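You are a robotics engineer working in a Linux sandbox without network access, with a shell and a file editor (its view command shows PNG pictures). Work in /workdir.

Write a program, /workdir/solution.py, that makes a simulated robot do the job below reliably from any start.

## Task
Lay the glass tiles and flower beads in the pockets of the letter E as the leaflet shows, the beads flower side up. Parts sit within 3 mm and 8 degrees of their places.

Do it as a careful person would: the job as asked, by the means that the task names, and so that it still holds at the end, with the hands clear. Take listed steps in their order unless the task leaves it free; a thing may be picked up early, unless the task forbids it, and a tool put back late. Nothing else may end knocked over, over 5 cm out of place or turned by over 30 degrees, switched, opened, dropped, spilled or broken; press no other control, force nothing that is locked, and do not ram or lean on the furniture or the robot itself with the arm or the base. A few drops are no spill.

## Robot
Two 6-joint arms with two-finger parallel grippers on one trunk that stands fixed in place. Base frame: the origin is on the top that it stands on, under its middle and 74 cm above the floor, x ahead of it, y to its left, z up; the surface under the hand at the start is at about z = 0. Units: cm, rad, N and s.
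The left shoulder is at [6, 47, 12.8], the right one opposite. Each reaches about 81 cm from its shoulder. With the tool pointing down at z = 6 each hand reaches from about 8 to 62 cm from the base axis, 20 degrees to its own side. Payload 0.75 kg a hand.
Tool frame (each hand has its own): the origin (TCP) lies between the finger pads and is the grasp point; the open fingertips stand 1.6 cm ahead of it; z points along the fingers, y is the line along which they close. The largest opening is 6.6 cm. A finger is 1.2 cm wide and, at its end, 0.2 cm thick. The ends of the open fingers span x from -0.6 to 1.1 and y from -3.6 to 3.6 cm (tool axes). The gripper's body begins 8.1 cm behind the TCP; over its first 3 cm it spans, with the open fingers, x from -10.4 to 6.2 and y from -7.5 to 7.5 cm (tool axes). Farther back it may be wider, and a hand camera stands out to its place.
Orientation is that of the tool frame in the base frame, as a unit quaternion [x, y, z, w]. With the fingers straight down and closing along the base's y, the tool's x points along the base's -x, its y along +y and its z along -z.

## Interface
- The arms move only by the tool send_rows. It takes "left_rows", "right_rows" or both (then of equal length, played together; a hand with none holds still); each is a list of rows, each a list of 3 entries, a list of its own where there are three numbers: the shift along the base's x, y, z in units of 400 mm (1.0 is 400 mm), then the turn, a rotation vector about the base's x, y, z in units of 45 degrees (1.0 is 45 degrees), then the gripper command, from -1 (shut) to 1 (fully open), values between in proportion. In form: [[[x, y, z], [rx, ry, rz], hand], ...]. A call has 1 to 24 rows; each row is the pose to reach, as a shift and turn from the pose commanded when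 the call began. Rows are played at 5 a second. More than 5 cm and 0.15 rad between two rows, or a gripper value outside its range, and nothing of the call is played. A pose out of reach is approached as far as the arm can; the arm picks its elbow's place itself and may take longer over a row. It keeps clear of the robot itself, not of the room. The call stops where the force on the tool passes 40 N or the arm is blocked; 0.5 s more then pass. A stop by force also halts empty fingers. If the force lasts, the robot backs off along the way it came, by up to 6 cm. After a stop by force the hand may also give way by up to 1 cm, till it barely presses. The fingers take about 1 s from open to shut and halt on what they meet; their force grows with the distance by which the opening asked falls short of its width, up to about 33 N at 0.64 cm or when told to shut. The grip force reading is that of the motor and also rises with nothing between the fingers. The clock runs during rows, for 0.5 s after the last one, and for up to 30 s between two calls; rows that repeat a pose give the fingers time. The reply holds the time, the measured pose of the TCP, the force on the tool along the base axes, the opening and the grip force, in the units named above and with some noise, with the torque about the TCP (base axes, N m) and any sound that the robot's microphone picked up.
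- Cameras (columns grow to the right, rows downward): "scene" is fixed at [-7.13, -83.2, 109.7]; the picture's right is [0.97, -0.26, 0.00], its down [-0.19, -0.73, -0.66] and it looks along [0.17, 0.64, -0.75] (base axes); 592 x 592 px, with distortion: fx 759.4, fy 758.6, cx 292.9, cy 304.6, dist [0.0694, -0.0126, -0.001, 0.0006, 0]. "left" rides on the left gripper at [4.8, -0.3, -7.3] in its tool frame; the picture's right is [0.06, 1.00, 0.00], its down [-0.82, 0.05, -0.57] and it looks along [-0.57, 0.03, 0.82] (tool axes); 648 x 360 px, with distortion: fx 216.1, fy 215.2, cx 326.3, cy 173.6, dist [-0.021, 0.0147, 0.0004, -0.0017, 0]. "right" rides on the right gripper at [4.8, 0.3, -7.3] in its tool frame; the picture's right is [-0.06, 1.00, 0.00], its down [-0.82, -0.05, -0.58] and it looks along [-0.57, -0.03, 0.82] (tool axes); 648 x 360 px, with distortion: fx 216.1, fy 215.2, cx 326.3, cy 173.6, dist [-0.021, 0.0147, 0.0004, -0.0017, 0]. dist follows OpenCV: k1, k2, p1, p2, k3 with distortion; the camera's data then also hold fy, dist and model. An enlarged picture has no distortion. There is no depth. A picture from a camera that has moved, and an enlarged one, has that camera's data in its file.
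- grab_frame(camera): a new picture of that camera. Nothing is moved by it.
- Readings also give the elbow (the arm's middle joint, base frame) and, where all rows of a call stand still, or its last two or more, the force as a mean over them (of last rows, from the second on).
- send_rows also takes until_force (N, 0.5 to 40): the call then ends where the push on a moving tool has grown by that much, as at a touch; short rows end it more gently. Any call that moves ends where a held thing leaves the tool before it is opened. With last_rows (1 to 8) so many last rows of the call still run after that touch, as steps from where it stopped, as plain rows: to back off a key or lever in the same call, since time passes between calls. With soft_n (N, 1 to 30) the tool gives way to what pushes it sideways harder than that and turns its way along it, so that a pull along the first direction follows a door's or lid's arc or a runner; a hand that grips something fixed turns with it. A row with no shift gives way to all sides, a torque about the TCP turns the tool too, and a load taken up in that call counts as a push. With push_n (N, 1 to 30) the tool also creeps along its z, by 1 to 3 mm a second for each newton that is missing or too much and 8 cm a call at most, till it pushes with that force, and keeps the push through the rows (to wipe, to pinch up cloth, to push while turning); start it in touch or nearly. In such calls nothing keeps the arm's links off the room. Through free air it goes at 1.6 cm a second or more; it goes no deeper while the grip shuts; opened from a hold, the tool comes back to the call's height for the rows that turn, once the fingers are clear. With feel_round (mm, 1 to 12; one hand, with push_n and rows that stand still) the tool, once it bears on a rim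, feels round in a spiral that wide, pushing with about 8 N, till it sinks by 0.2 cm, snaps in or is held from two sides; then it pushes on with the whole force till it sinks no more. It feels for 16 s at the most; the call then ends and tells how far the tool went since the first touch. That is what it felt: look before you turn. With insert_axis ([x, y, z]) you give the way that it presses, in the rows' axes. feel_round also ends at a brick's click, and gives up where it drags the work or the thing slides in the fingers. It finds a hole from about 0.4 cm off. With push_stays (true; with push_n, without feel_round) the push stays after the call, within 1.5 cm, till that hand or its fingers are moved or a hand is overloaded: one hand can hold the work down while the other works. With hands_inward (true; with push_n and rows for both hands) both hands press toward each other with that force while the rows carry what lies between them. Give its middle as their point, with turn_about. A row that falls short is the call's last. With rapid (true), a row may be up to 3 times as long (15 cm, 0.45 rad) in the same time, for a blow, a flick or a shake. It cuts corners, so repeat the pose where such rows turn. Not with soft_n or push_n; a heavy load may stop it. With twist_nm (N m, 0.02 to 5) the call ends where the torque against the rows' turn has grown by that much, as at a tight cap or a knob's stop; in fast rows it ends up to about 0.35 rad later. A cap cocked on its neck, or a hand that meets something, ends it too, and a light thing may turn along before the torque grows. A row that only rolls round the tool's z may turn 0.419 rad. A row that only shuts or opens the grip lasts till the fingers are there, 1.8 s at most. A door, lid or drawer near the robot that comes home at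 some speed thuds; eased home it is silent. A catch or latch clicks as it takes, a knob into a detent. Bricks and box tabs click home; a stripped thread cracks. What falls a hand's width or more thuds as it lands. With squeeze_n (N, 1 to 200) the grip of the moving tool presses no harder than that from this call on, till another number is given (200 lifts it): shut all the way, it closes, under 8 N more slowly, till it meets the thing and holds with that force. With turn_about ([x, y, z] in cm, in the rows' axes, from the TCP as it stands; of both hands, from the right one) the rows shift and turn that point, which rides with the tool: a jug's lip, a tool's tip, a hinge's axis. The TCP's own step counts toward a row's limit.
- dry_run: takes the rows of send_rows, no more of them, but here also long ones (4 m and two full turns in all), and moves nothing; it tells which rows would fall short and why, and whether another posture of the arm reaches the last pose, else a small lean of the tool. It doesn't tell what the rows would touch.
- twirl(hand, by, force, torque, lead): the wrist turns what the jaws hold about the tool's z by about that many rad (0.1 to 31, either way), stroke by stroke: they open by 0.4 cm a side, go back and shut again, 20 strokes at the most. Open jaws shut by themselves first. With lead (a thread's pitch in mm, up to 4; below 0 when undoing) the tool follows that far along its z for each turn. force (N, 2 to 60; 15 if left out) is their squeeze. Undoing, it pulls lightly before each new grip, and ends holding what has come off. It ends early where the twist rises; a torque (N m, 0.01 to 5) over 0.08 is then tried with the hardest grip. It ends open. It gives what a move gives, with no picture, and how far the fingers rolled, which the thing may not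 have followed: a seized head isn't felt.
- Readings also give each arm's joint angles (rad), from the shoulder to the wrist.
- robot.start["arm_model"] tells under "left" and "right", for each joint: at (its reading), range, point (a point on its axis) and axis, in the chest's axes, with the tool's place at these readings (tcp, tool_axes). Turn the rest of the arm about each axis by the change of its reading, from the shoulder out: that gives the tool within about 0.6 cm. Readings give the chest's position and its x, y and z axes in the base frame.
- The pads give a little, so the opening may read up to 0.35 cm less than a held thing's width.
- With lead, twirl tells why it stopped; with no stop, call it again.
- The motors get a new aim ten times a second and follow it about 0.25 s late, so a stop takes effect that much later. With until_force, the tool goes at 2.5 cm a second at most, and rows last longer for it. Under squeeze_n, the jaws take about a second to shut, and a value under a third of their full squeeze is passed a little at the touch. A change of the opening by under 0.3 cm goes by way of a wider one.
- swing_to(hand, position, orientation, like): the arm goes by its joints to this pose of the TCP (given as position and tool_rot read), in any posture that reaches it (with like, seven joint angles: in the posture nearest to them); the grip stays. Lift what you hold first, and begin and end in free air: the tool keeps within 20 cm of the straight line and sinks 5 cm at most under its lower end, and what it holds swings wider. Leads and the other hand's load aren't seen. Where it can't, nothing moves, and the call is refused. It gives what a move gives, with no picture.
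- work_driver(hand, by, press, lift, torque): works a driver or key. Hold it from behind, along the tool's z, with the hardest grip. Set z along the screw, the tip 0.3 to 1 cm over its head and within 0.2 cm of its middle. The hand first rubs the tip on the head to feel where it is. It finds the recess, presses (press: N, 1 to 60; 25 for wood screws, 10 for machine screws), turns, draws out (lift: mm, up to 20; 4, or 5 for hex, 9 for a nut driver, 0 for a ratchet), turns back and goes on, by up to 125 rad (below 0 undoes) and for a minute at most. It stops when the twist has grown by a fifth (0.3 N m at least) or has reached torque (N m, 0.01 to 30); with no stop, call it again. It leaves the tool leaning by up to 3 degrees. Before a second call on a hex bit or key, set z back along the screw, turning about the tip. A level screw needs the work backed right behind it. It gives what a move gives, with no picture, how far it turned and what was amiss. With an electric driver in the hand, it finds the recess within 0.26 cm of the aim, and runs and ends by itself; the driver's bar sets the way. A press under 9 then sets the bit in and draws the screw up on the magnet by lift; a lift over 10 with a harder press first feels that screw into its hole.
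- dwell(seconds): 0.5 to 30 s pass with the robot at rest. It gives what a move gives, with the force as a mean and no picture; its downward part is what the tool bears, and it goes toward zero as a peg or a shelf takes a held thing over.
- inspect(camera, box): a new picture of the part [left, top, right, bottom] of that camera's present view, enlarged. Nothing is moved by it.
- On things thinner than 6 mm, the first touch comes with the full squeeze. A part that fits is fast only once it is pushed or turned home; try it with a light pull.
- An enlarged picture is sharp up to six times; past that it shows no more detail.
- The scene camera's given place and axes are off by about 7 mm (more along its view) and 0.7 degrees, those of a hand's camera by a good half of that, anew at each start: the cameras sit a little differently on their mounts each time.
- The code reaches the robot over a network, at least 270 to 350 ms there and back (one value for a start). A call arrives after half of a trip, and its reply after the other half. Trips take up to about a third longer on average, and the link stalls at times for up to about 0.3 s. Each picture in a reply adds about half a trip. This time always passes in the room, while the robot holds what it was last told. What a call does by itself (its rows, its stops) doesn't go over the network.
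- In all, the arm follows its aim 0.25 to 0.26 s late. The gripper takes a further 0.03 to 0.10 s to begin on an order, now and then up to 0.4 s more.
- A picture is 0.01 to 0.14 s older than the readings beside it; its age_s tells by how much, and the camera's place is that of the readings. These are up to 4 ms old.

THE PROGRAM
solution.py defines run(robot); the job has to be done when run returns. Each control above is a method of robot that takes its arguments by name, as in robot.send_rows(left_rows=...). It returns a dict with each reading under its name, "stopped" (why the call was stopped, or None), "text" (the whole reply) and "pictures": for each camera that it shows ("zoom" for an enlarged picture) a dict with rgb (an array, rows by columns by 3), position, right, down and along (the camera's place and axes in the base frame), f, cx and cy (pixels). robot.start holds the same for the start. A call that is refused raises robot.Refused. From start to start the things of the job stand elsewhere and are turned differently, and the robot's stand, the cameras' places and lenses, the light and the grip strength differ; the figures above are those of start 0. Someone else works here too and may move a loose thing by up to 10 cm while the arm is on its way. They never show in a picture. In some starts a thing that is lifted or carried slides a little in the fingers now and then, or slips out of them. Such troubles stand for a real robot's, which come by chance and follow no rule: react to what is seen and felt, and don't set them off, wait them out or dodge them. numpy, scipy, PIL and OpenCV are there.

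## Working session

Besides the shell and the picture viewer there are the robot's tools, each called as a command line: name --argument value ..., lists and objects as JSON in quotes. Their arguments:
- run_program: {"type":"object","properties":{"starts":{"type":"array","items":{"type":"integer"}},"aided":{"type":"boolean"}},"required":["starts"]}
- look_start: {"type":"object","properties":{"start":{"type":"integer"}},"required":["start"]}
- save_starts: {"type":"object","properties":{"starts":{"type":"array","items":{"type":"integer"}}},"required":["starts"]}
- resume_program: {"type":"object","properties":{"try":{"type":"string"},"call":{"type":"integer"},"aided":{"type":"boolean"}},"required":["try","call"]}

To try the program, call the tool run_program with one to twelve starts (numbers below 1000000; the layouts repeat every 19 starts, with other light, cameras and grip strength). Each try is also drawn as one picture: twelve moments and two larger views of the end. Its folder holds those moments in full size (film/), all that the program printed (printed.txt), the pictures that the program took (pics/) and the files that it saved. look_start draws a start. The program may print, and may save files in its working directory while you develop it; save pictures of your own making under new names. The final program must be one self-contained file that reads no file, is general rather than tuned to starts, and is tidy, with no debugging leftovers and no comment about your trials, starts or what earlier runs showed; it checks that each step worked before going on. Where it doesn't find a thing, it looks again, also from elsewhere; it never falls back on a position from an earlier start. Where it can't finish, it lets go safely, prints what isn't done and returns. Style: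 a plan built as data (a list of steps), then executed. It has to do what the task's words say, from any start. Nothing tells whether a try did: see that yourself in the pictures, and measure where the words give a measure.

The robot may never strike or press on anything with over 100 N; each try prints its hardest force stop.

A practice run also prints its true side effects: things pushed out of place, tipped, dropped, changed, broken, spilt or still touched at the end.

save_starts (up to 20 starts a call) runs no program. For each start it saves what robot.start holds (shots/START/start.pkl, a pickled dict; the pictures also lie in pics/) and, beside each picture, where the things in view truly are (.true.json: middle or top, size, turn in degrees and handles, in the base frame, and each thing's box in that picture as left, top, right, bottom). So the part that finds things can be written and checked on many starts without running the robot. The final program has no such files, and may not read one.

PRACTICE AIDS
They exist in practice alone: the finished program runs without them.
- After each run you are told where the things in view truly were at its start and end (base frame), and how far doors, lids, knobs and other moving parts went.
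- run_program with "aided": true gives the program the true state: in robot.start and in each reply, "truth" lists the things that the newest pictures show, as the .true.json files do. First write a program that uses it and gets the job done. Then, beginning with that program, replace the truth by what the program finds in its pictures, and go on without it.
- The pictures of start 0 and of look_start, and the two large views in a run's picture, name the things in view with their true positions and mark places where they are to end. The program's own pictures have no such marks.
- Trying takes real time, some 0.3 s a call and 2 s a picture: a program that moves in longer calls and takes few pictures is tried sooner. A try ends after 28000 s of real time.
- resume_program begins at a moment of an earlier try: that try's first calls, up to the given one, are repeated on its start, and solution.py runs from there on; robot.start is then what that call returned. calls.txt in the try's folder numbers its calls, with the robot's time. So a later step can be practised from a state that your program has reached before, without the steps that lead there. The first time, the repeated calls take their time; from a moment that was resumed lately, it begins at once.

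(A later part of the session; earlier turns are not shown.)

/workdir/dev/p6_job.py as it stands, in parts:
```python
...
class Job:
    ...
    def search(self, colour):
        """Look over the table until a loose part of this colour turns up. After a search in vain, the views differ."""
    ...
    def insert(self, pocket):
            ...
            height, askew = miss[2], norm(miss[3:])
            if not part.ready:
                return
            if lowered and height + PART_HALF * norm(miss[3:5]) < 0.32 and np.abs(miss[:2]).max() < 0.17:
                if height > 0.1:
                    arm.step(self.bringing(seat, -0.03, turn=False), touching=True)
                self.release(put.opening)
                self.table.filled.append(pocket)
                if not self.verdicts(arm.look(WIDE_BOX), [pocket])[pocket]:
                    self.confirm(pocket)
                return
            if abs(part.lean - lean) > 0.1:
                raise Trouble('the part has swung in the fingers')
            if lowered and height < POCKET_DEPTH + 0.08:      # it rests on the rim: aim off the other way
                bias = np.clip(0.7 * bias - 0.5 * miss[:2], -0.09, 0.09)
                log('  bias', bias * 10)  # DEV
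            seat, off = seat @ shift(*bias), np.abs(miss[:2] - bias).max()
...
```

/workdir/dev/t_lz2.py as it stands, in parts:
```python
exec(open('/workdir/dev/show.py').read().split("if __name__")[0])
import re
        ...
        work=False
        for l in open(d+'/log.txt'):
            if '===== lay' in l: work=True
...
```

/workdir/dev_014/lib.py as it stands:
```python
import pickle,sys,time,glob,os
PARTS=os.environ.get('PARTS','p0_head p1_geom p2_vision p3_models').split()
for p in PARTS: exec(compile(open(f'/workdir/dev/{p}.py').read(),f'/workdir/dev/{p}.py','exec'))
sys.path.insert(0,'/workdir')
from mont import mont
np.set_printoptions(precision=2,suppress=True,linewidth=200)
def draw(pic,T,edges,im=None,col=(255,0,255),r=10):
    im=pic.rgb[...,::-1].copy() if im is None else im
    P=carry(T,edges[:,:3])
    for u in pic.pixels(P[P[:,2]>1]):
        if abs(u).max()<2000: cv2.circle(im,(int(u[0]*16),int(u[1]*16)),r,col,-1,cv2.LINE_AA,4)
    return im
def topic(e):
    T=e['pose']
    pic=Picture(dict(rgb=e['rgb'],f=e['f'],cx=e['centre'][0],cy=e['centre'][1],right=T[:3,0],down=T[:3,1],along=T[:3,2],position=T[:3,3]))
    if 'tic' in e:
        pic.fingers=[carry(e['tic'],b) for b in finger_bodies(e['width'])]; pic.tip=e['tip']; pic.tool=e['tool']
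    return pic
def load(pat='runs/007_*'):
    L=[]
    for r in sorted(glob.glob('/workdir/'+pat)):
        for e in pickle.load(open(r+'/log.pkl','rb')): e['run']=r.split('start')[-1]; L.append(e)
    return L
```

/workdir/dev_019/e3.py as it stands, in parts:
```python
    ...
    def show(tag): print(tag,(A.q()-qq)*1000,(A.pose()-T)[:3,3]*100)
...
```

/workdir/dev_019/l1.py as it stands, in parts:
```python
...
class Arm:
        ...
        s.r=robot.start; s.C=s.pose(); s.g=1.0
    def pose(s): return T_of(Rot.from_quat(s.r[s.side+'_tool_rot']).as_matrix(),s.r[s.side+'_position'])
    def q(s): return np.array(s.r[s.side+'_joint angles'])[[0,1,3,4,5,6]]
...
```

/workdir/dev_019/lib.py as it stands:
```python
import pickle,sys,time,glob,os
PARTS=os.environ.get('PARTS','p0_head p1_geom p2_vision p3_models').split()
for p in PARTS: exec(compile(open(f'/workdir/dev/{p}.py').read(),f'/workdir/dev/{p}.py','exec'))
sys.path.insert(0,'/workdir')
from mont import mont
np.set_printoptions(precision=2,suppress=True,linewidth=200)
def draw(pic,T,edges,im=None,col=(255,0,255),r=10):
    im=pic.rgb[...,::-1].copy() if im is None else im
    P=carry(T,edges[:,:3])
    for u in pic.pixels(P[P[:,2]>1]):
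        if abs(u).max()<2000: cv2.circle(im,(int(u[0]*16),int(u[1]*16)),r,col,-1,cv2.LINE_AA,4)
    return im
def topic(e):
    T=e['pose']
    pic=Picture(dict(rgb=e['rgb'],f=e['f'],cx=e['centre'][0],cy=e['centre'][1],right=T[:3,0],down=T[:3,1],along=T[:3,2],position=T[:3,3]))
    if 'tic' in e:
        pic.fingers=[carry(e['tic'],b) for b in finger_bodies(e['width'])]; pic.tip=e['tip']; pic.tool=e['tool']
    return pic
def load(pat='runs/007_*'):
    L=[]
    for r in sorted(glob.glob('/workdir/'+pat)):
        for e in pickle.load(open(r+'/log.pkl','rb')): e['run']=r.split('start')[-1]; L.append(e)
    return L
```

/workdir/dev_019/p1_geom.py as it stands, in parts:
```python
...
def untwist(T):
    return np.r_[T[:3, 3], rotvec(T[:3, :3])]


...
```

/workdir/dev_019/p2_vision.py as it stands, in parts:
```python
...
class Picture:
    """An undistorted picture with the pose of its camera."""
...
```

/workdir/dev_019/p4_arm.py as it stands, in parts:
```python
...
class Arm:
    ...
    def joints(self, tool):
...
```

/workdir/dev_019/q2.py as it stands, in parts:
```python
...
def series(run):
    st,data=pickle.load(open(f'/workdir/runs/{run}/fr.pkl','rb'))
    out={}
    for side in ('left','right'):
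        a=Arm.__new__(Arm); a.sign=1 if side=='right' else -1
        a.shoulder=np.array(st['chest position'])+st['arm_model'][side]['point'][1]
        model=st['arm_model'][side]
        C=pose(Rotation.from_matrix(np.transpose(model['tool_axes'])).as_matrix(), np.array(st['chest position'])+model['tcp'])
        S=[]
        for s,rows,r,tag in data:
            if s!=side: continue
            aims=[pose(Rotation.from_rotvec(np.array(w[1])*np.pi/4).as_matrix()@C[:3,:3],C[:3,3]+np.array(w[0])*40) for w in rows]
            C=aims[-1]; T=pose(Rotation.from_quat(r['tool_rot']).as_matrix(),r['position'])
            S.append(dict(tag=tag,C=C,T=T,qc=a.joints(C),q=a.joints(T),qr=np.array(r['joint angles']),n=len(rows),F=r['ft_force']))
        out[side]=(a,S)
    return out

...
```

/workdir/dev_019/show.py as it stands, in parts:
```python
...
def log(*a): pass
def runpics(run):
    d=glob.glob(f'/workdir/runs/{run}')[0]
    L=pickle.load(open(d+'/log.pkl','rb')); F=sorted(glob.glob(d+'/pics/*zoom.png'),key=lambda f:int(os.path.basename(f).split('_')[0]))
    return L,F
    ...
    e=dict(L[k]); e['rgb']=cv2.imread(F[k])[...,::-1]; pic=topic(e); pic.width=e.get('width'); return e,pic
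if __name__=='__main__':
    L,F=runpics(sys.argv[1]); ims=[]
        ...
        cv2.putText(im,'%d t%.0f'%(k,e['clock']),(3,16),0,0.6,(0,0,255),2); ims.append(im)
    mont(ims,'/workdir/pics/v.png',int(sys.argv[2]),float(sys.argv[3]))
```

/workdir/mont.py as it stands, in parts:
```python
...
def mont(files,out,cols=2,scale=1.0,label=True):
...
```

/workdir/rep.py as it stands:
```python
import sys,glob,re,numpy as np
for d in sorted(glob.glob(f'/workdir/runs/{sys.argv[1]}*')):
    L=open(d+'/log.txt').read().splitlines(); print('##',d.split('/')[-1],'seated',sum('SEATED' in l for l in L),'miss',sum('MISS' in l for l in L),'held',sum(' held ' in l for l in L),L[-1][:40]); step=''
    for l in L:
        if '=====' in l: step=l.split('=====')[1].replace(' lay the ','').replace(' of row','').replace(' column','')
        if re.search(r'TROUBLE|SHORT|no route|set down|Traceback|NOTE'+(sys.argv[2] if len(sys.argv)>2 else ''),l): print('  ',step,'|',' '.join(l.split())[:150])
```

```bash
cd /workdir; mkdir -p dev_020 && cp dev/p*.py dev_020/; python3 rep.py 020 | grep -v "no route" | cut -c1-170; cat runs/020_*/printed.txt; ls runs/020_start19 runs/020_start19/film
```

```text
## 020_start19 seated 35 miss 93 held 18  739.4 p203 cpu 45.41
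   green tile 7, 1 | 225.6 p54 NOTE unconfirmed (6, 0)
   yellow tile 1, 2 | 305.9 p76 NOTE unconfirmed (0, 1)
   yellow tile 3, 1 | 354.7 p87 NOTE unconfirmed (2, 0)
   yellow tile 7, 2 | 399.0 p99 NOTE search yellow [22. 12. 0.]
   red bead 7, 4 | 544.3 p145 NOTE search red [22. 12. 0.]
   red bead 7, 4 | 547.7 p147 NOTE search red [22. 35. 0.]
   red bead 7, 4 | 552.1 p148 NOTE search red [ 22. -12. 0.]
   red bead 7, 4 | 558.8 p149 NOTE search red [ 22. -35. 0.]
   red bead 7, 4 | 562.0 p150 NOTE search red [36. 12. 0.]
   red bead 7, 4 | 568.7 p152 NOTE search red [36. 35. 0.]
    put right the red bead 1, 4 | 730.5 p202 NOTE unconfirmed (0, 3)
## 020_start20 seated 34 miss 127 held 16  813.3 p232 cpu 46.91
   white tile 2, 1 | 640.0 p196 NOTE unconfirmed (1, 0)
   white tile 6, 1 | 742.0 p223 NOTE unconfirmed (5, 0)
    put right the green tile 7, 1 | 777.9 p227 NOTE unconfirmed (6, 0)
    put right the yellow tile 5, 1 | 781.3 p228 NOTE unconfirmed (4, 0)
    put right the blue bead 4, 1 | 784.7 p229 NOTE unconfirmed (3, 0)
    put right the red bead 1, 4 | 787.5 p230 NOTE unconfirmed (0, 3)
    put right the white tile 6, 1 | 797.2 p231 NOTE unconfirmed (5, 0)
## 020_start22 seated 34 miss 99 held 17  788.2 p216 cpu 47.28
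   green tile 7, 1 | 192.6 p49 NOTE second descent
   green tile 7, 3 | 231.9 p63 NOTE search green [22. 12. 0.]
   green tile 7, 3 | 236.4 p65 NOTE search green [22. 35. 0.]
   green tile 7, 3 | 240.9 p66 NOTE search green [ 22. -12. 0.]
   green tile 7, 3 | 247.6 p67 NOTE search green [ 22. -35. 0.]
   green tile 7, 3 | 251.1 p68 NOTE search green [36. 12. 0.]
   green tile 7, 3 | 257.8 p70 NOTE search green [36. 35. 0.]
   green tile 7, 3 | 262.1 p71 NOTE search green [ 36. -12. 0.]
   green tile 7, 3 | 268.4 p72 NOTE search green [ 36. -35. 0.]
   green tile 7, 3 | 271.8 p73 NOTE search green [ 6. 12. 0.]
   green tile 7, 3 | 278.7 p75 NOTE search green [ 6. 35. 0.]
   white tile 2, 1 | 667.0 p188 NOTE unconfirmed (1, 0)
   white tile 6, 1 | 757.1 p211 NOTE unconfirmed (5, 0)
    put right the red bead 1, 4 | 779.4 p215 NOTE unconfirmed (0, 3)
## 020_start24 seated 33 miss 87 held 18  755.4 p211 cpu 51.90
    calibrate the left hand | 15.2 p3 TROUBLE the letter had been moved
   green tile 7, 1 | 199.1 p48 NOTE search green [8.76 6.97 0. ]
   green tile 7, 1 | 209.0 p50 NOTE search green [8.76 6.97 0. ]
   green tile 7, 1 | 214.1 p51 NOTE search green [8.76 6.97 0. ]
   green tile 7, 1 | 223.7 p52 NOTE search green [22. 12. 0.]
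   green tile 7, 1 | 228.6 p53 NOTE search green [22. 35. 0.]
   green tile 7, 1 | 232.0 p55 NOTE search green [ 22. -12. 0.]
   green tile 7, 1 | 239.3 p56 NOTE search green [ 22. -35. 0.]
   green tile 7, 1 | 242.6 p57 NOTE search green [36. 12. 0.]
   green tile 7, 1 | 249.1 p58 NOTE search green [36. 35. 0.]
   green tile 7, 1 | 252.5 p60 NOTE search green [ 36. -12. 0.]
   green tile 7, 1 | 259.5 p61 NOTE search green [ 36. -35. 0.]
   green tile 7, 1 | 262.8 p62 NOTE search green [ 6. 12. 0.]
   green tile 7, 1 | 269.5 p63 NOTE search green [ 6. 35. 0.]
   green tile 7, 1 | 272.6 p65 NOTE search green [ 6. -12. 0.]
   green tile 7, 1 | 281.6 p66 NOTE search green [ 6. -35. 0.]
   yellow tile 7, 2 | 493.0 p132 NOTE unconfirmed (6, 1)
    put right the blue bead 4, 4 | 739.5 p208 NOTE unconfirmed (3, 3)
    put right the red bead 1, 4 | 743.5 p209 NOTE unconfirmed (0, 3)
    put right the red bead 7, 4 | 747.0 p210 NOTE unconfirmed (6, 3)
## 020_start25 seated 34 miss 99 held 17  682.0 p200 cpu 44.47
   yellow tile 5, 1 | 337.1 p104 TROUBLE the part is not where it was
   yellow tile 5, 1 | 371.8 p115 NOTE unconfirmed (4, 0)
    put right the blue bead 4, 4 | 670.1 p198 NOTE unconfirmed (3, 3)
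    put right the red bead 7, 4 | 674.3 p199 NOTE unconfirmed (6, 3)
## 020_start26 seated 33 miss 77 held 17  659.7 p179 cpu 42.95
   blue bead 4, 1 | 414.6 p112 NOTE unconfirmed (3, 0)
    put right the blue bead 4, 1 | 633.1 p177 NOTE unconfirmed (3, 0)
    put right the red bead 7, 4 | 644.1 p178 NOTE unconfirmed (6, 3)
runs/020_start19:
calls.txt
film
film.png
log.pkl
log.txt
pics
printed.txt
solution.py

runs/020_start19/film:
00_0s.png
01_38s.png
02_64s.png
03_97s.png
04_138s.png
05_190s.png
06_237s.png
07_330s.png
08_457s.png
09_595s.png
10_661s.png
11_740s.png
```

View /workdir/runs/020_start19/film.png

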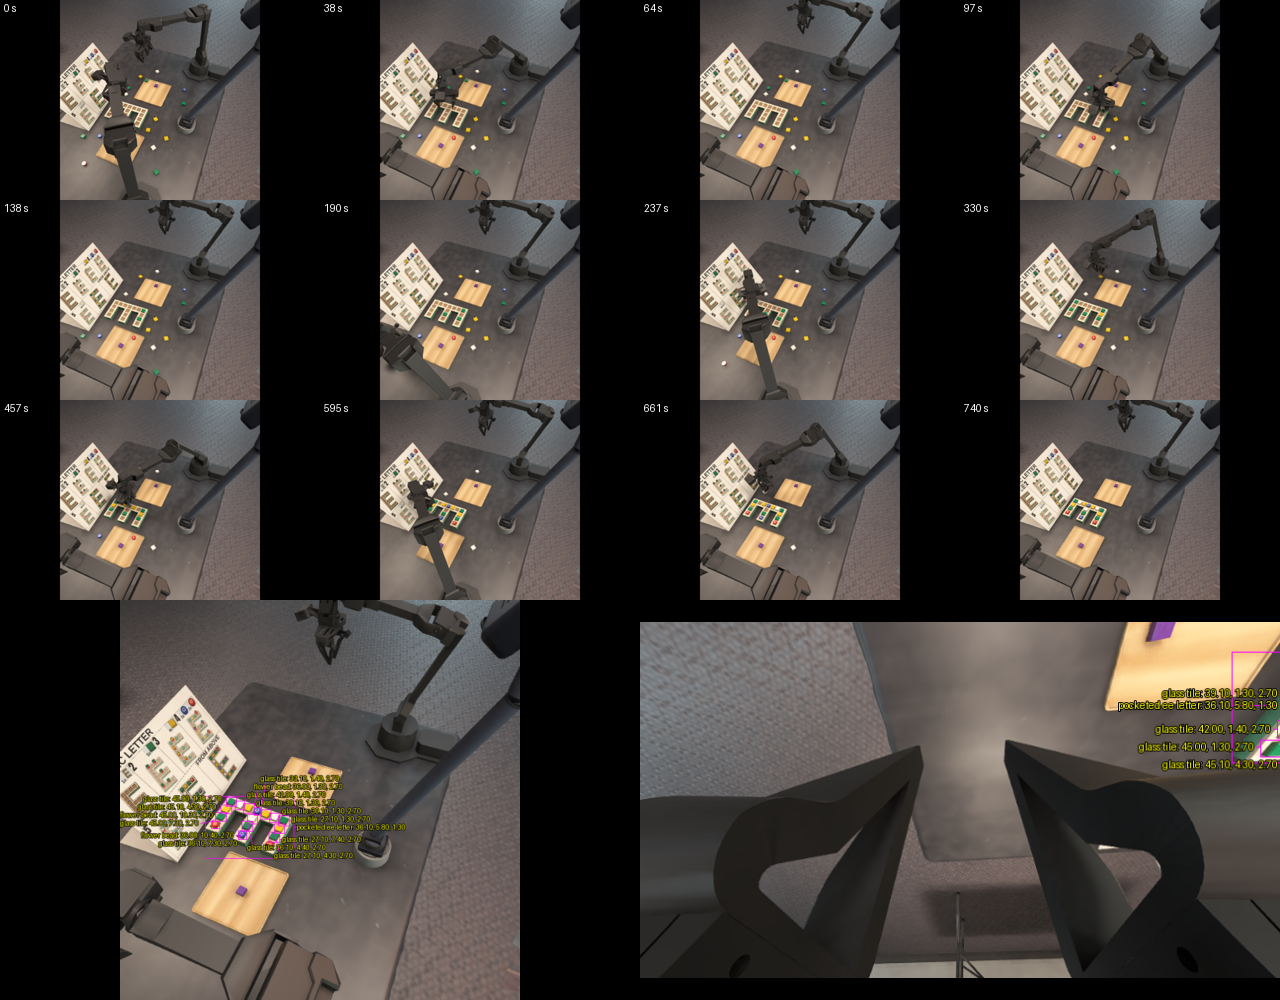

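```bash
cd /workdir && cat > dev/endview.py <<'EOF'
# usage: endview.py RUNPREFIX : the last picture in which each run judged the pockets of each bar
exec(open('/workdir/dev/show.py').read().split("if __name__")[0])
import re
ims=[]
for d in sorted(glob.glob(f'/workdir/runs/{sys.argv[1]}*')):
    F=sorted(glob.glob(d+'/pics/*zoom.png'),key=lambda f:int(os.path.basename(f).split('_')[0]))
    L=open(d+'/log.txt').read().splitlines(); i=[j for j,l in enumerate(L) if '===== review' in l][0]
    ks=[int(re.search(r' p(\d+) ',l)[1]) for l in L[i:] if 'verdicts' in l][:3]
    for k in ks:
        im=cv2.imread(F[k]); cv2.putText(im,'%s %d'%(d.split('_')[-1],k),(3,22),0,0.8,(0,0,255),2); ims.append(im)
mont(ims,'/workdir/pics/v.png',3,0.68)
EOF
python3 dev/endview.py 020; grep -h "verdicts" runs/020_start20/log.txt | tail -9 | cut -c1-330
```

```text
 752.9 p224   verdicts {(5, 0): True}
 763.1 p225   verdicts {(0, 0): True, (0, 2): True, (3, 2): None, (6, 0): None, (6, 2): None, (0, 1): True, (2, 0): True, (4, 0): None, (6, 1): None, (3, 0): None, (3, 3): None, (0, 3): None, (6, 3): None, (1, 0): True, (3, 1): None, (5, 0): None}
 774.5 p226   verdicts {(3, 2): True, (6, 0): None, (6, 2): None, (4, 0): None, (6, 1): None, (3, 0): None, (3, 3): True, (0, 3): None, (6, 3): True, (3, 1): True, (5, 0): None}
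 777.9 p227   verdicts {(6, 0): None, (6, 2): True, (4, 0): None, (6, 1): True, (3, 0): None, (0, 3): None, (5, 0): None}
 781.3 p228   verdicts {(6, 0): True}
 784.7 p229   verdicts {(4, 0): True}
 787.5 p230   verdicts {(3, 0): True}
 797.2 p231   verdicts {(0, 3): True}
 807.5 p232   verdicts {(5, 0): True}
```

View /workdir/pics/v.png

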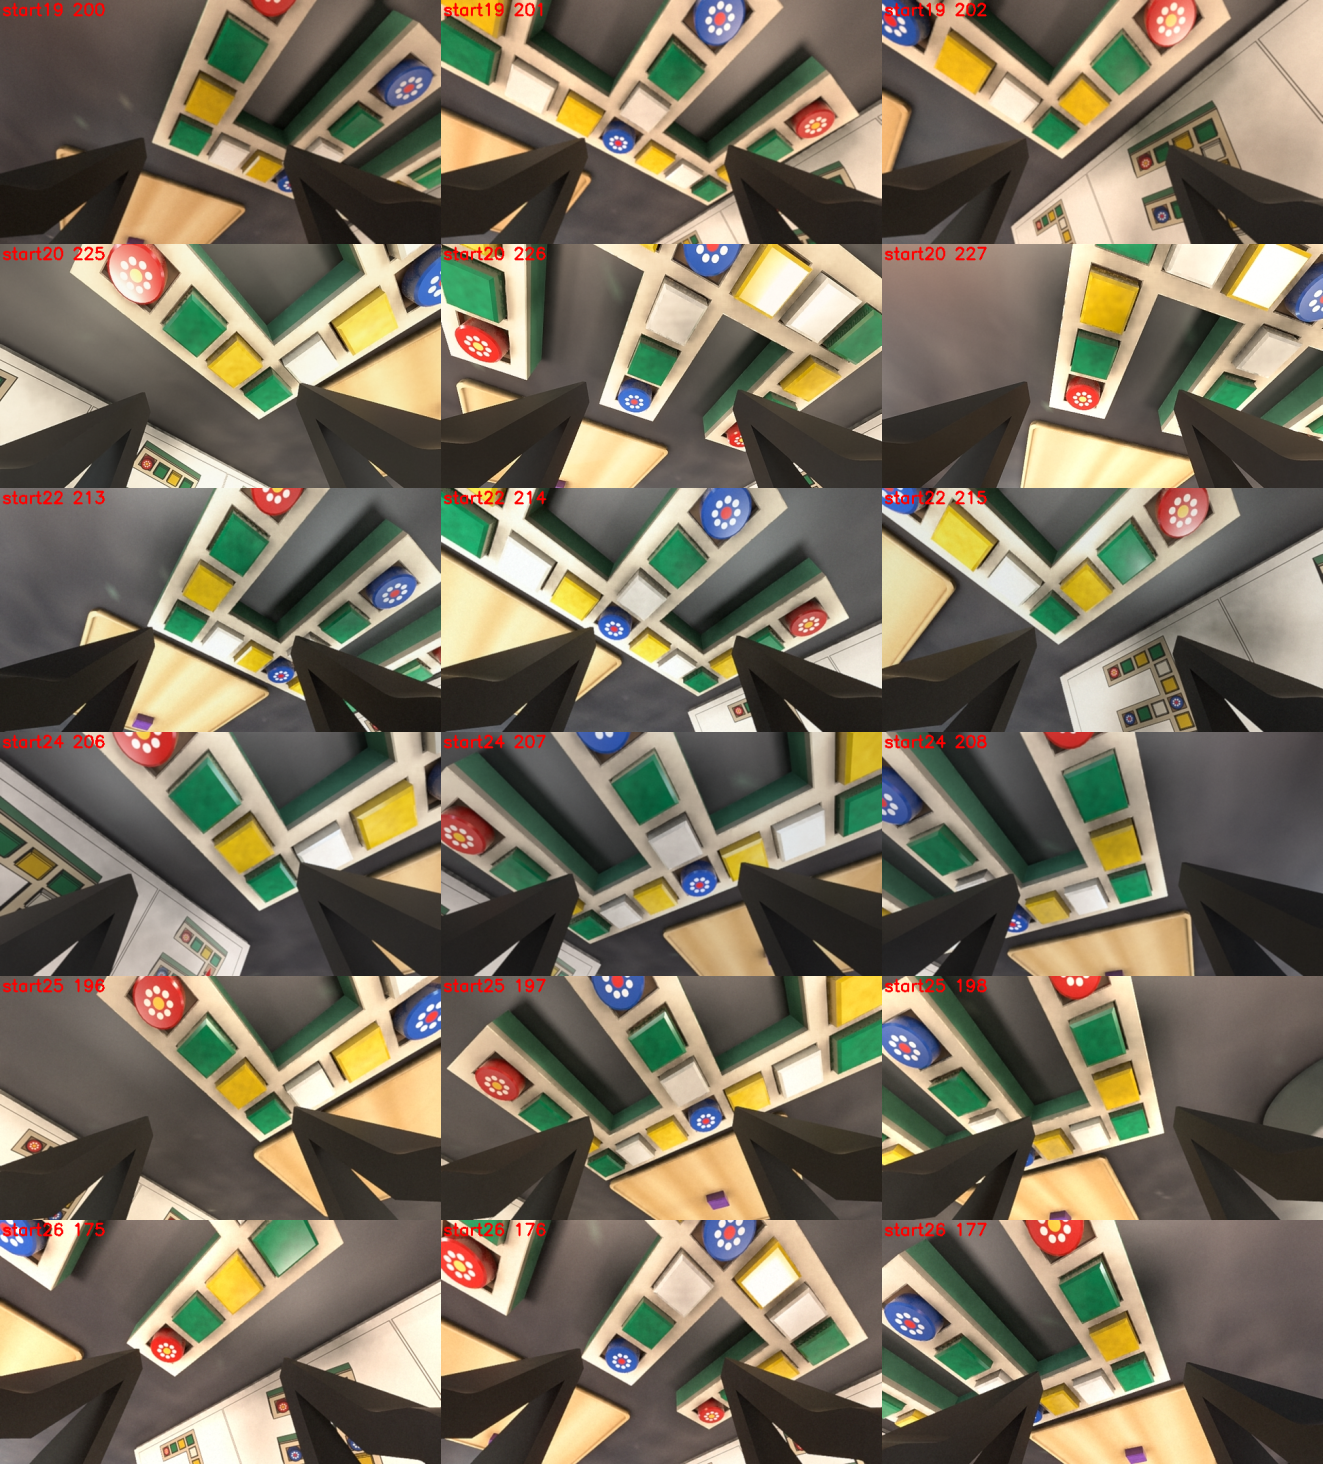

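```bash
cd /workdir && cat drift.py; python3 - <<'EOF'
import pickle,numpy as np,re
np.set_printoptions(precision=2,suppress=True)
for r in ('020_start19','020_start22','020_start26'):
    L=pickle.load(open(f'runs/{r}/log.pkl','rb')); log=open(f'runs/{r}/log.txt').read().splitlines()
    print(r); 
    for l in log:
        if '=====' in l:
            m=re.search(r' p(-?\d+) ',l); k=int(m[1])+1
            if k<len(L) and L[k]['letter'] is not None and 'put right' not in l: print('  ',l.split('=====')[1][:45].ljust(46),L[k]['letter'][:2,3],round(np.degrees(np.arctan2(L[k]['letter'][1,0],L[k]['letter'][0,0])),1), L[k-1].get('side'))
EOF
```

```text
import sys,glob,pickle,numpy as np
for d in sorted(glob.glob(f'/workdir/runs/{sys.argv[1]}*')):
    L=pickle.load(open(d+'/log.pkl','rb')); out=[]; last=None; n=-1
    for k,e in enumerate(L):
        if e['letter'] is None or len(e['filled'])==n: continue
        n=len(e['filled']); T=e['letter']; v=np.array([T[0,3],T[1,3],np.degrees(np.arctan2(-T[0,1],T[1,1]))])
        if n>0: out.append('%d:%s %.1f,%.1f,%.0f'%(n,e.get('side','s')[0],*v))
    print(d[-8:],' | '.join(out))
020_start19
    calibrate the left hand                       [33.49  6.31] 91.9 None
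    calibrate the right hand                      [35.4   6.94] 93.8 left
    match the two hands                           [35.51  5.74] 92.9 right
    list the parts                                [34.57  6.31] 93.8 right
    lay the green tile of row 1, column 1         [34.57  6.31] 93.8 None
    lay the green tile of row 1, column 3         [34.43  6.33] 94.0 right
    lay the green tile of row 4, column 3         [34.57  6.37] 93.9 right
    lay the green tile of row 7, column 1         [34.76  6.23] 93.7 left
    lay the green tile of row 7, column 3         [34.55  5.73] 93.0 left
    lay the yellow tile of row 1, column 2        [34.8   5.82] 92.6 left
    lay the yellow tile of row 3, column 1        [34.59  6.36] 92.5 left
    lay the yellow tile of row 5, column 1        [34.62  6.18] 92.4 left
    lay the yellow tile of row 7, column 2        [34.77  5.96] 92.7 left
    lay the blue bead of row 4, column 1          [34.95  5.81] 92.3 left
    lay the blue bead of row 4, column 4          [34.99  6.29] 91.9 right
    lay the red bead of row 1, column 4           [35.8  6.3] 91.3 left
    lay the red bead of row 7, column 4           [35.85  6.61] 91.1 left
    lay the white tile of row 2, column 1         [35.92  6.12] 90.8 left
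    lay the white tile of row 4, column 2         [35.62  6.19] 91.7 right
    lay the white tile of row 6, column 1         [35.67  6.06] 91.8 right
    review the pockets                            [35.65  5.67] 91.0 left
020_start22
    calibrate the left hand                       [38.01  8.43] 91.0 None
    calibrate the right hand                      [37.58  8.71] 90.8 left
    match the two hands                           [38.2   8.05] 90.4 right
    list the parts                                [37.41  8.53] 91.2 right
    lay the green tile of row 1, column 1         [37.41  8.53] 91.2 None
    lay the green tile of row 1, column 3         [37.61  8.52] 91.5 right
    lay the green tile of row 4, column 3         [37.64  8.48] 91.6 right
    lay the green tile of row 7, column 1         [37.65  8.59] 91.7 left
    lay the green tile of row 7, column 3         [37.58  8.53] 91.6 left
    lay the yellow tile of row 1, column 2        [37.63  8.52] 91.6 left
    lay the yellow tile of row 3, column 1        [37.62  8.73] 91.5 left
    lay the yellow tile of row 5, column 1        [37.64  8.63] 91.4 left
    lay the yellow tile of row 7, column 2        [37.65  8.57] 91.3 left
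    lay the blue bead of row 4, column 1          [37.77  8.52] 91.2 left
    lay the blue bead of row 4, column 4          [37.75  8.6 ] 91.2 right
    lay the red bead of row 1, column 4           [37.78  8.6 ] 91.4 left
    lay the red bead of row 7, column 4           [37.8   8.46] 91.9 right
    lay the white tile of row 2, column 1         [38.4   8.47] 91.0 left
    lay the white tile of row 4, column 2         [38.33  8.73] 91.1 left
    lay the white tile of row 6, column 1         [38.41  8.64] 91.1 left
    review the pockets                            [38.36  8.63] 91.1 left
020_start26
    calibrate the left hand                       [37.57  6.01] -90.7 None
    calibrate the right hand                      [36.58  6.99] -89.1 left
    match the two hands                           [36.74  5.93] -90.9 right
    list the parts                                [35.92  6.45] -90.0 right
    lay the green tile of row 1, column 1         [35.92  6.45] -90.0 None
    lay the green tile of row 1, column 3         [35.95  6.27] -89.9 left
    lay the green tile of row 4, column 3         [35.91  6.25] -90.4 left
    lay the green tile of row 7, column 1         [36.02  6.41] -90.4 left
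    lay the green tile of row 7, column 3         [36.13  6.5 ] -90.5 left
    lay the yellow tile of row 1, column 2        [35.88  6.35] -90.1 right
    lay the yellow tile of row 3, column 1        [35.97  6.2 ] -90.1 left
    lay the yellow tile of row 5, column 1        [35.99  6.25] -90.0 left
    lay the yellow tile of row 7, column 2        [36.07  6.37] -90.2 left
    lay the blue bead of row 4, column 1          [35.95  6.35] -90.2 right
    lay the blue bead of row 4, column 4          [35.98  6.3 ] -90.1 left
    lay the red bead of row 1, column 4           [36.08  6.21] -89.5 left
    lay the red bead of row 7, column 4           [36.09  6.01] -89.5 left
    lay the white tile of row 2, column 1         [36.37  6.22] -89.4 right
    lay the white tile of row 4, column 2         [36.37  6.09] -89.3 left
    lay the white tile of row 6, column 1         [36.45  6.24] -89.4 right
    review the pockets                            [36.52  6.29] -89.3 left
```

```bash
cd /workdir && python3 - <<'EOF'
import re
for r in ('020_start20',):
    n=0;name=''
    for l in open(f'runs/{r}/log.txt'):
        if '=====' in l:
            if n: print(name,n)
            name=l.split('=====')[1].strip(); n=0
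        n+='MISS' in l
EOF
grep "MISS\|bias\|=====\|drop" runs/020_start20/log.txt | sed -n '/green tile of row 1, column 1/,/yellow tile of row 3/p' | cut -c1-140 | head -80
```

```text
lay the green tile of row 1, column 1 5
lay the green tile of row 1, column 3 10
lay the green tile of row 4, column 3 15
lay the green tile of row 7, column 1 4
lay the green tile of row 7, column 3 4
lay the yellow tile of row 1, column 2 5
lay the yellow tile of row 3, column 1 4
lay the yellow tile of row 5, column 1 15
lay the yellow tile of row 7, column 2 8
lay the blue bead of row 4, column 1 4
lay the blue bead of row 4, column 4 14
lay the red bead of row 1, column 4 13
lay the red bead of row 7, column 4 6
lay the white tile of row 2, column 1 4
lay the white tile of row 4, column 2 10
lay the white tile of row 6, column 1 6
  62.7 p10 ===== lay the green tile of row 1, column 1
  83.8 p14 drop (0, 0) [56.65 -0.94  2.81 -0.55  0.19] 0.06 3.70
  83.8 p15   MISS [-0.81  1.75 24.6  -1.73  0.32 -0.19] [-6.2, 8.0, -1.6]
  85.6 p16   MISS [ 0.01  1.25 16.41 -0.69  0.42 -0.22] [6.1, -7.8, 0.1]
  87.3 p17   MISS [-1.16  0.55  7.45 -0.55  0.36 -0.01] [5.2, -6.4, 1.1]
  89.0 p18   MISS [-0.08  0.06  7.29 -0.46  0.2  -0.1 ] [-3.0, 4.8, -0.7]
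  90.8 p19   MISS [-0.48 -0.53  0.88 -0.32  0.11 -0.05] [3.4, -4.3, 0.7]
  94.8 p20 ===== lay the green tile of row 1, column 3
 120.1 p24 drop (0, 2) [53.98  0.9   2.44  0.75 -0.01] 0.07 3.70
 120.1 p25   MISS [ 0.39 -0.15 26.04  1.51 -0.05  0.26] [1.2, 0.6, 2.9]
 122.2 p26   MISS [-4.28 -0.03 10.18  0.91  0.94  0.18] [3.9, 5.3, -0.9]
 123.9 p27   MISS [-0.7   3.06  5.81  0.59  0.65  0.21] [3.2, 5.1, 0.7]
 125.7 p28   MISS [-0.73  3.06  5.66  0.58  0.67  0.21] [-2.3, -2.1, 0.5]
 127.4 p29   MISS [-0.51  1.06  8.1   0.44  0.51  0.16] [-6.4, -7.9, -1.5]
 129.1 p30   MISS [-1.27  1.68  6.59  0.6   0.64  0.16] [4.0, 4.3, 1.7]
 130.9 p31   MISS [-1.03  1.92  6.52  0.56  0.62  0.17] [-4.1, -7.5, -0.4]
 132.7 p32   MISS [-0.83  1.81  6.7   0.5   0.62  0.15] [-4.1, -5.9, -1.2]
 134.5 p33   MISS [1.21 0.37 9.16 0.28 0.35 0.16] [-6.4, -8.7, -0.9]
 136.3 p34   MISS [-0.65  0.9   1.61  0.32  0.54  0.12] [4.3, 5.1, 5.3]
 141.1 p35 ===== lay the green tile of row 4, column 3
 158.6 p39 drop (3, 2) [48.2   1.03  2.61  0.62  0.  ] 0.05 3.70
 158.6 p40   MISS [ 1.84  2.26 23.57  1.24 -0.19  0.3 ] [1.1, 0.1, 2.5]
 160.5 p41   MISS [-0.69  1.53 14.39  0.3   0.08 -0.29] [1.0, 1.2, 2.7]
 162.3 p42   MISS [ 0.14  2.28  7.6   0.63  0.66 -0.3 ] [-2.2, -6.2, 0.3]
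 164.0 p43   MISS [ 0.23  2.19  7.6   0.61  0.67 -0.29] [1.7, 3.0, 0.6]
 165.7 p44   MISS [-0.69  1.26  7.58  0.63  0.68 -0.3 ] [3.3, 5.5, -1.7]
 167.5 p45   MISS [-0.89  1.35  7.55  0.63  0.72 -0.3 ] [1.6, 3.6, -0.3]
 169.2 p46   MISS [-0.97  1.44  7.13  0.62  0.7  -0.29] [1.7, 4.4, 1.1]
 170.9 p47   MISS [-1.87  2.11  5.56  0.68  0.78 -0.28] [0.8, 2.5, 0.0]
 172.7 p48   MISS [-0.77  2.38  6.17  0.6   0.7  -0.29] [-3.2, -5.8, -1.5]
 174.5 p49   MISS [ 0.25  1.66  7.49  0.5   0.56 -0.3 ] [-3.3, -5.8, 0.4]
 176.2 p50   MISS [ 0.29  1.43  7.6   0.48  0.53 -0.28] [-1.6, -1.9, -0.3]
 178.0 p51   MISS [-0.31  1.56  7.14  0.54  0.62 -0.27] [2.2, 2.8, 0.8]
 179.7 p52   MISS [-0.56  1.48  7.17  0.55  0.66 -0.27] [-3.3, -5.9, -1.2]
 181.4 p53   MISS [-0.38  1.31  7.33  0.54  0.65 -0.26] [-2.5, -4.7, -1.1]
 183.2 p54   MISS [-0.71  0.85  0.06  0.18  0.3  -0.08] [2.2, 3.6, 4.4]
 187.6 p55 ===== lay the green tile of row 7, column 1
 210.9 p59 drop (6, 0) [49.58 -1.26  2.64 -0.24  0.01] 0.01 3.70
 210.9 p60   MISS [ 3.94 -0.31 24.58 -1.12 -0.34 -0.13] [-0.2, 0.2, 1.5]
 212.8 p61   MISS [ 0.15  2.98 15.44  0.11  0.18  0.59] [0.9, -3.3, 1.7]
 214.6 p62   MISS [-0.41 -0.61  7.38  0.1  -0.18  0.49] [0.7, -1.8, 2.4]
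 216.3 p63   MISS [-0.44 -0.67  0.46  0.    0.64  0.61] [-1.8, 7.5, 0.3]
 220.7 p64 ===== lay the green tile of row 7, column 3
 241.4 p69 drop (6, 2) [55.38 -1.28  2.67 -0.22 -0.  ] 0.13 3.70
 241.4 p70   MISS [ 3.37  2.44 27.44 -1.04 -0.49 -0.38] [1.7, -2.4, 3.0]
 243.2 p71   MISS [-0.39  2.52 16.62 -0.29  0.53  0.24] [1.6, -5.4, 2.6]
 245.0 p72   MISS [-0.95  0.39  6.38 -0.32  0.47  0.25] [1.1, -4.8, 1.9]
 246.8 p73   MISS [ 0.09 -0.46  0.54 -0.39  0.5   0.1 ] [-3.0, 11.5, 0.7]
 251.2 p74 ===== lay the yellow tile of row 1, column 2
 277.9 p78 drop (0, 1) [59.09 -0.97  2.75  2.61 -0.37] 0.90 3.70
 277.9 p79   MISS [ 0.25 -3.67 30.19 -1.03 -0.98  0.39] [1.4, -2.1, 2.2]
 280.1 p80   MISS [ 2.6  -2.55 14.11  0.16  0.    0.07] [0.8, -2.0, 2.1]
 281.8 p81   MISS [ 3.12 -1.4   6.    0.6  -0.61  0.08] [-6.2, 6.7, 0.5]
 283.6 p82   MISS [-0.62 -0.37  7.5   0.57 -0.26  0.09] [-6.2, 8.2, -0.6]
 285.4 p83   MISS [ 0.24 -0.28  0.74  0.18 -0.01  0.14] [2.2, -1.4, 3.7]
 289.6 p84 ===== lay the yellow tile of row 3, column 1
 777.9 p227 ===== put right the green tile of row 1, column 1
 777.9 p227 ===== put right the green tile of row 1, column 3
 777.9 p227 ===== put right the green tile of row 4, column 3
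 777.9 p227 ===== put right the green tile of row 7, column 1
 781.3 p228 ===== put right the green tile of row 7, column 3
 781.3 p228 ===== put right the yellow tile of row 1, column 2
 781.3 p228 ===== put right the yellow tile of row 3, column 1
```

```bash
cd /workdir && sed -n '/p39 drop/,/p55 ====/p' runs/020_start20/log.txt | grep "step\|MISS" | cut -c1-120; awk 'NR>=95 && NR<=135' runs/020_start20/calls.txt | cut -c1-260
```

```text
 158.6 p40   MISS [ 1.84  2.26 23.57  1.24 -0.19  0.3 ] [1.1, 0.1, 2.5]
 160.5 p40    step [-0.37  0.26 -0.34] turn 
 160.5 p41   MISS [-0.69  1.53 14.39  0.3   0.08 -0.29] [1.0, 1.2, 2.7]
 162.3 p41    step [ 0.59 -0.81 -0.25]  
 162.3 p42   MISS [ 0.14  2.28  7.6   0.63  0.66 -0.3 ] [-2.2, -6.2, 0.3]
 164.0 p42    step [ 0.59 -1.24 -0.46]  
 164.0 p43   MISS [ 0.23  2.19  7.6   0.61  0.67 -0.29] [1.7, 3.0, 0.6]
 165.7 p43    step [-0.54 -0.2  -0.66]  
 165.7 p44   MISS [-0.69  1.26  7.58  0.63  0.68 -0.3 ] [3.3, 5.5, -1.7]
 167.5 p44    step [-0.52  0.1  -0.76]  
 167.5 p45   MISS [-0.89  1.35  7.55  0.63  0.72 -0.3 ] [1.6, 3.6, -0.3]
 169.2 p45    step [-0.36  0.27 -0.36]  
 169.2 p46   MISS [-0.97  1.44  7.13  0.62  0.7  -0.29] [1.7, 4.4, 1.1]
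 170.9 p46    step [0.36 1.12 1.28]  
 170.9 p47   MISS [-1.87  2.11  5.56  0.68  0.78 -0.28] [0.8, 2.5, 0.0]
 172.7 p47    step [0.6  0.37 0.77]  
 172.7 p48   MISS [-0.77  2.38  6.17  0.6   0.7  -0.29] [-3.2, -5.8, -1.5]
 174.5 p48    step [ 0.03 -0.46 -0.04]  
 174.5 p49   MISS [ 0.25  1.66  7.49  0.5   0.56 -0.3 ] [-3.3, -5.8, 0.4]
 176.2 p49    step [ 0.01 -0.53 -0.24]  
 176.2 p50   MISS [ 0.29  1.43  7.6   0.48  0.53 -0.28] [-1.6, -1.9, -0.3]
 178.0 p50    step [0.04 0.05 0.24]  
 178.0 p51   MISS [-0.31  1.56  7.14  0.54  0.62 -0.27] [2.2, 2.8, 0.8]
 179.7 p51    step [ 0.05  0.07 -0.06]  
 179.7 p52   MISS [-0.56  1.48  7.17  0.55  0.66 -0.27] [-3.3, -5.9, -1.2]
 181.4 p52    step [-0.28 -0.17 -0.22]  
 181.4 p53   MISS [-0.38  1.31  7.33  0.54  0.65 -0.26] [-2.5, -4.7, -1.1]
 183.2 p53    step [-0.27  1.06  0.69]  touch
 183.2 p54   MISS [-0.71  0.85  0.06  0.18  0.3  -0.08] [2.2, 3.6, 4.4]
 187.6 p54    step [-0.35 -0.29 -0.25]  
95 133.1 s inspect
96 134.5 s send_rows
97 134.8 s inspect
98 136.3 s send_rows
99 136.6 s inspect
100 138.0 s send_rows
101 139.5 s send_rows
102 141.1 s send_rows
103 141.4 s inspect
104 142.6 s dry_run
105 144.8 s send_rows
106 145.1 s inspect
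107 146.1 s dry_run
108 148.6 s send_rows
109 148.9 s inspect
110 150.7 s send_rows
111 151.9 s send_rows
112 152.2 s inspect
113 153.7 s send_rows
114 155.1 s send_rows
115 155.4 s inspect
116 156.0 s dry_run
117 158.6 s send_rows
118 158.9 s inspect
119 160.5 s send_rows
120 160.8 s inspect
121 162.3 s send_rows
122 162.6 s inspect
123 164.0 s send_rows
124 164.3 s inspect
125 165.7 s send_rows
126 166.1 s inspect
127 167.5 s send_rows
128 167.8 s inspect
129 169.2 s send_rows
130 169.5 s inspect
131 170.9 s send_rows
132 171.3 s inspect
133 172.7 s send_rows
134 173.1 s inspect
135 174.5 s send_rows
```

```bash
cd /workdir && cat > dev/t_back.py <<'EOF'
exec(open('/workdir/dev/show.py').read().split("if __name__")[0])
L,F=runpics(sys.argv[1]); a,b=int(sys.argv[2]),int(sys.argv[3])
class A(Arm):
    def __init__(s,side): s.sign=1 if side=='right' else -1; s.shoulder=np.array([6,-47*s.sign,12.8])
arm=A(L[a]['side']); q0=arm.joints(L[a]['tool']); 
for k in range(a,b):
    e=L[k]; print(k,'tip',(e['tip'][:3,3]-L[a]['tip'][:3,3])*10,'letter',(L[k+1]['letter'][:2,3]-L[a+1]['letter'][:2,3])*10,'q',(arm.joints(e['tool'])-q0)*1000)
EOF
python3 dev/t_back.py 020_start20 42 55; echo; python3 dev/t_back.py 020_start20 27 35
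```

```text
42 tip [0. 0. 0.] letter [0. 0.] q [0. 0. 0. 0. 0. 0.]
43 tip [0.02 0.12 0.01] letter [-0.06  0.03] q [ 0.15  0.11 -0.23 -0.13 -0.23  0.  ]
44 tip [ 1.02 -0.62 -0.11] letter [-0.05  0.07] q [-2.29  0.05  0.31 -0.42 -0.37 -2.26]
45 tip [ 1.01 -0.87 -0.13] letter [0.   0.04] q [-2.45 -0.26  0.95 -0.59 -0.17 -2.3 ]
46 tip [ 0.93 -0.94 -0.62] letter [0.02 0.01] q [-2.33 -0.3   2.74 -0.74 -2.36 -2.24]
47 tip [ 0.29 -1.79 -2.1 ] letter [-0.03  0.14] q [-2.16 -0.32  8.12 -0.53 -5.44 -2.57]
48 tip [-0.07 -0.52 -1.32] letter [-0.03  0.47] q [-0.16  0.03  4.64 -0.61 -4.66 -0.22]
49 tip [ 0.78  0.49 -0.  ] letter [0.18 0.42] q [-0.57  0.54 -0.99 -0.74 -2.58 -0.62]
50 tip [0.99 0.61 0.11] letter [0.17 0.48] q [-0.79  0.88 -1.98 -0.81 -2.23 -0.99]
51 tip [ 0.91 -0.02 -0.36] letter [0.17 0.45] q [-1.28  0.75 -0.05 -0.86 -2.31 -1.47]
52 tip [ 0.88 -0.28 -0.29] letter [0.03 0.46] q [-1.44  0.36  0.38 -1.   -1.68 -1.77]
53 tip [ 1.01 -0.05 -0.07] letter [0.01 0.53] q [-1.4   0.64 -0.88 -1.09 -1.15 -1.62]
54 tip [ 1.18 -1.21 -7.59] letter [-0.21 -0.43] q [ -2.12   0.78  25.58  -2.96 -36.76  -1.13]

27 tip [0. 0. 0.] letter [0. 0.] q [0. 0. 0. 0. 0. 0.]
28 tip [-0.   -0.01 -0.11] letter [-0.09  0.05] q [ 0.03  0.12  0.13 -0.09 -0.18 -0.04]
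29 tip [2.11 0.29 2.05] letter [ 0.42 -0.26] q [-2.58  0.44 -7.88 -0.43  2.67 -2.07]
30 tip [ 1.3  -0.44  0.53] letter [ 0.2  -0.17] q [-2.34  0.5  -2.76 -0.2   1.14 -1.46]
31 tip [ 1.02 -0.15  0.53] letter [ 0.06 -0.02] q [-1.54  0.74 -3.19 -0.3   1.32 -0.62]
32 tip [1.21 0.35 0.88] letter [-0.    0.37] q [-1.23  1.31 -5.45 -0.37  1.57 -0.18]
33 tip [2.39 2.12 3.22] letter [-0.02 -0.06] q [ -0.82   4.54 -19.5   -0.65   7.96   0.21]
34 tip [ 1.95  0.27 -4.37] letter [-0.15  0.06] q [ -2.02   5.55   4.5   -1.34 -14.92   0.16]
```

save_starts --starts '[20]'

```text
shots/20: start.pkl, pics/000_scene.true.json, pics/000_right.true.json, pics/000_left.true.json
```

```bash
cd /workdir && cat > dev/t_mount.py <<'EOF'
exec(open('/workdir/dev/show.py').read().split("if __name__")[0])
np.set_printoptions(precision=3)
for f in sorted(glob.glob('shots/*/start.pkl'),key=lambda f:int(re.sub(r'\D','',f)) if (re:=__import__('re')) else 0):
    s=pickle.load(open(f,'rb')); out=[]
    for side in ('left','right'):
        m=s['arm_model'][side]; chest=np.array(s['chest position'])
        t1=pose(Rotation.from_matrix(np.transpose(m['tool_axes'])).as_matrix(), chest + m['tcp'])
        t2=pose(Rotation.from_quat(s[side+'_tool_rot']).as_matrix(), s[side+'_position'])
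        cam=Picture(s['pictures'][side]).pose
        out+=[*((inv(t1)@cam)[:3,3]*10).round(1),'|',*(untwist(inv(t1)@t2)*[10,10,10,1000,1000,1000]).round(1),'||']
    print(f.split('/')[1],chest,np.array(s['chest axes'])[0],*out)
EOF
python3 dev/t_mount.py
```

```text
0 [ 0.01 -0.01 12.79] [ 1. -0.  0.] 47.3 -3.1 -71.9 | 0.2 -0.0 0.0 -0.3 0.5 1.4 || 48.5 3.4 -73.0 | 0.1 -0.0 -0.3 -0.2 0.1 0.2 ||
1 [-0.02 -0.02 12.79] [ 1. -0.  0.] 47.1 -2.8 -72.6 | -0.2 0.3 0.1 0.1 0.0 0.8 || 48.0 3.5 -73.0 | -0.2 0.1 -0.1 -1.4 -0.3 0.0 ||
2 [ 0.01 -0.   12.81] [ 1. -0.  0.] 47.7 -3.1 -72.1 | 0.3 -0.0 0.2 -0.0 -0.2 0.7 || 49.2 3.4 -72.3 | 0.1 -0.1 0.0 -0.4 -0.8 0.6 ||
3 [-0.01 -0.01 12.81] [ 1. -0.  0.] 47.7 -2.9 -72.2 | -0.0 -0.0 0.1 -0.3 -0.0 0.8 || 47.1 3.2 -73.1 | -0.1 0.1 0.1 0.8 -0.8 -1.0 ||
4 [-0.   -0.   12.81] [ 1. -0.  0.] 47.7 -3.1 -71.9 | 0.1 -0.2 -0.0 0.1 -0.1 -1.5 || 47.4 3.4 -72.8 | 0.0 -0.1 -0.1 -1.5 0.3 -1.2 ||
5 [ 0.02  0.01 12.78] [ 1. -0.  0.] 47.7 -3.4 -72.3 | 0.1 -0.2 -0.2 -0.7 -0.5 0.5 || 48.2 3.4 -73.2 | 0.2 -0.1 -0.3 0.7 0.2 0.8 ||
6 [-0.02 -0.   12.81] [ 1. -0.  0.] 47.7 -2.7 -71.6 | -0.3 -0.1 0.2 0.1 0.3 -0.2 || 45.3 2.5 -70.7 | -0.1 0.0 0.2 -1.2 -0.1 0.7 ||
7 [-0.01  0.   12.81] [ 1. -0.  0.] 47.8 -2.6 -72.0 | -0.2 -0.1 0.2 -0.4 -0.3 1.3 || 47.9 2.2 -72.8 | -0.1 -0.1 0.3 -0.7 0.9 -1.3 ||
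8 [ 0.   -0.01 12.78] [1. 0. 0.] 47.8 -2.5 -72.4 | -0.1 0.1 -0.1 -0.4 0.1 0.1 || 47.5 2.3 -73.1 | -0.2 -0.1 -0.2 -0.5 -0.6 -0.2 ||
9 [ 0.01  0.01 12.8 ] [ 1. -0.  0.] 47.6 -2.9 -72.1 | 0.1 -0.1 -0.1 0.2 -1.3 -0.3 || 48.6 2.4 -72.9 | 0.1 -0.3 0.0 -0.9 -1.3 -0.8 ||
10 [ 0.   -0.   12.81] [ 1. -0.  0.] 47.6 -2.7 -71.5 | 0.0 0.1 -0.1 -0.4 -0.3 -0.4 || 48.0 2.1 -72.7 | 0.1 0.0 0.0 0.4 -0.5 0.6 ||
11 [ 0.02 -0.03 12.78] [1. 0. 0.] 47.8 -2.6 -72.1 | 0.2 0.5 -0.3 0.6 -0.9 -0.5 || 48.8 3.4 -73.2 | 0.2 0.3 -0.2 -0.6 -0.5 -1.3 ||
12 [-0.  -0.  12.8] [ 1. -0.  0.] 48.0 -3.0 -72.6 | 0.2 -0.1 0.1 -0.4 -0.1 0.1 || 47.4 2.3 -72.9 | 0.2 -0.1 0.0 -0.6 0.1 -0.9 ||
13 [-0.01  0.01 12.81] [ 1. -0.  0.] 47.5 -3.0 -72.0 | -0.3 0.0 -0.0 -0.3 -1.2 1.2 || 47.0 3.0 -72.7 | -0.1 -0.3 0.1 -0.1 -0.1 0.8 ||
14 [-0.01 -0.01 12.81] [ 1. -0.  0.] 47.8 -2.7 -72.0 | -0.1 0.2 0.2 -0.8 0.1 0.2 || 47.0 2.9 -72.8 | -0.2 -0.0 -0.0 1.6 0.8 0.4 ||
15 [ 0.   0.  12.8] [ 1. -0.  0.] 47.9 -2.9 -72.0 | -0.3 0.0 -0.0 0.7 0.0 1.4 || 47.1 2.5 -73.1 | -0.2 -0.0 -0.3 -0.9 0.6 -0.6 ||
16 [-0.    0.01 12.81] [ 1. -0.  0.] 47.4 -2.8 -72.4 | -0.0 -0.1 0.1 1.1 -0.3 0.8 || 47.9 2.5 -72.9 | 0.1 -0.1 0.1 -1.1 -0.9 -0.3 ||
17 [ 0.    0.01 12.8 ] [ 1. -0.  0.] 47.6 -3.1 -72.1 | -0.1 -0.2 -0.1 0.8 -0.3 1.4 || 48.0 3.4 -72.9 | 0.0 -0.2 0.0 -0.8 -0.8 0.2 ||
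18 [-0.    0.   12.78] [1. 0. 0.] 47.4 -2.6 -72.1 | 0.0 0.1 -0.1 0.1 1.7 1.5 || 48.3 2.3 -73.1 | 0.1 0.1 -0.3 -0.9 -1.0 -0.2 ||
20 [ 0.01 -0.   12.79] [ 1. -0.  0.] 47.6 -2.6 -72.0 | 0.0 -0.0 0.0 0.5 -0.5 1.7 || 48.0 1.9 -73.2 | 0.1 -0.1 -0.1 -0.2 -0.3 0.2 ||
```

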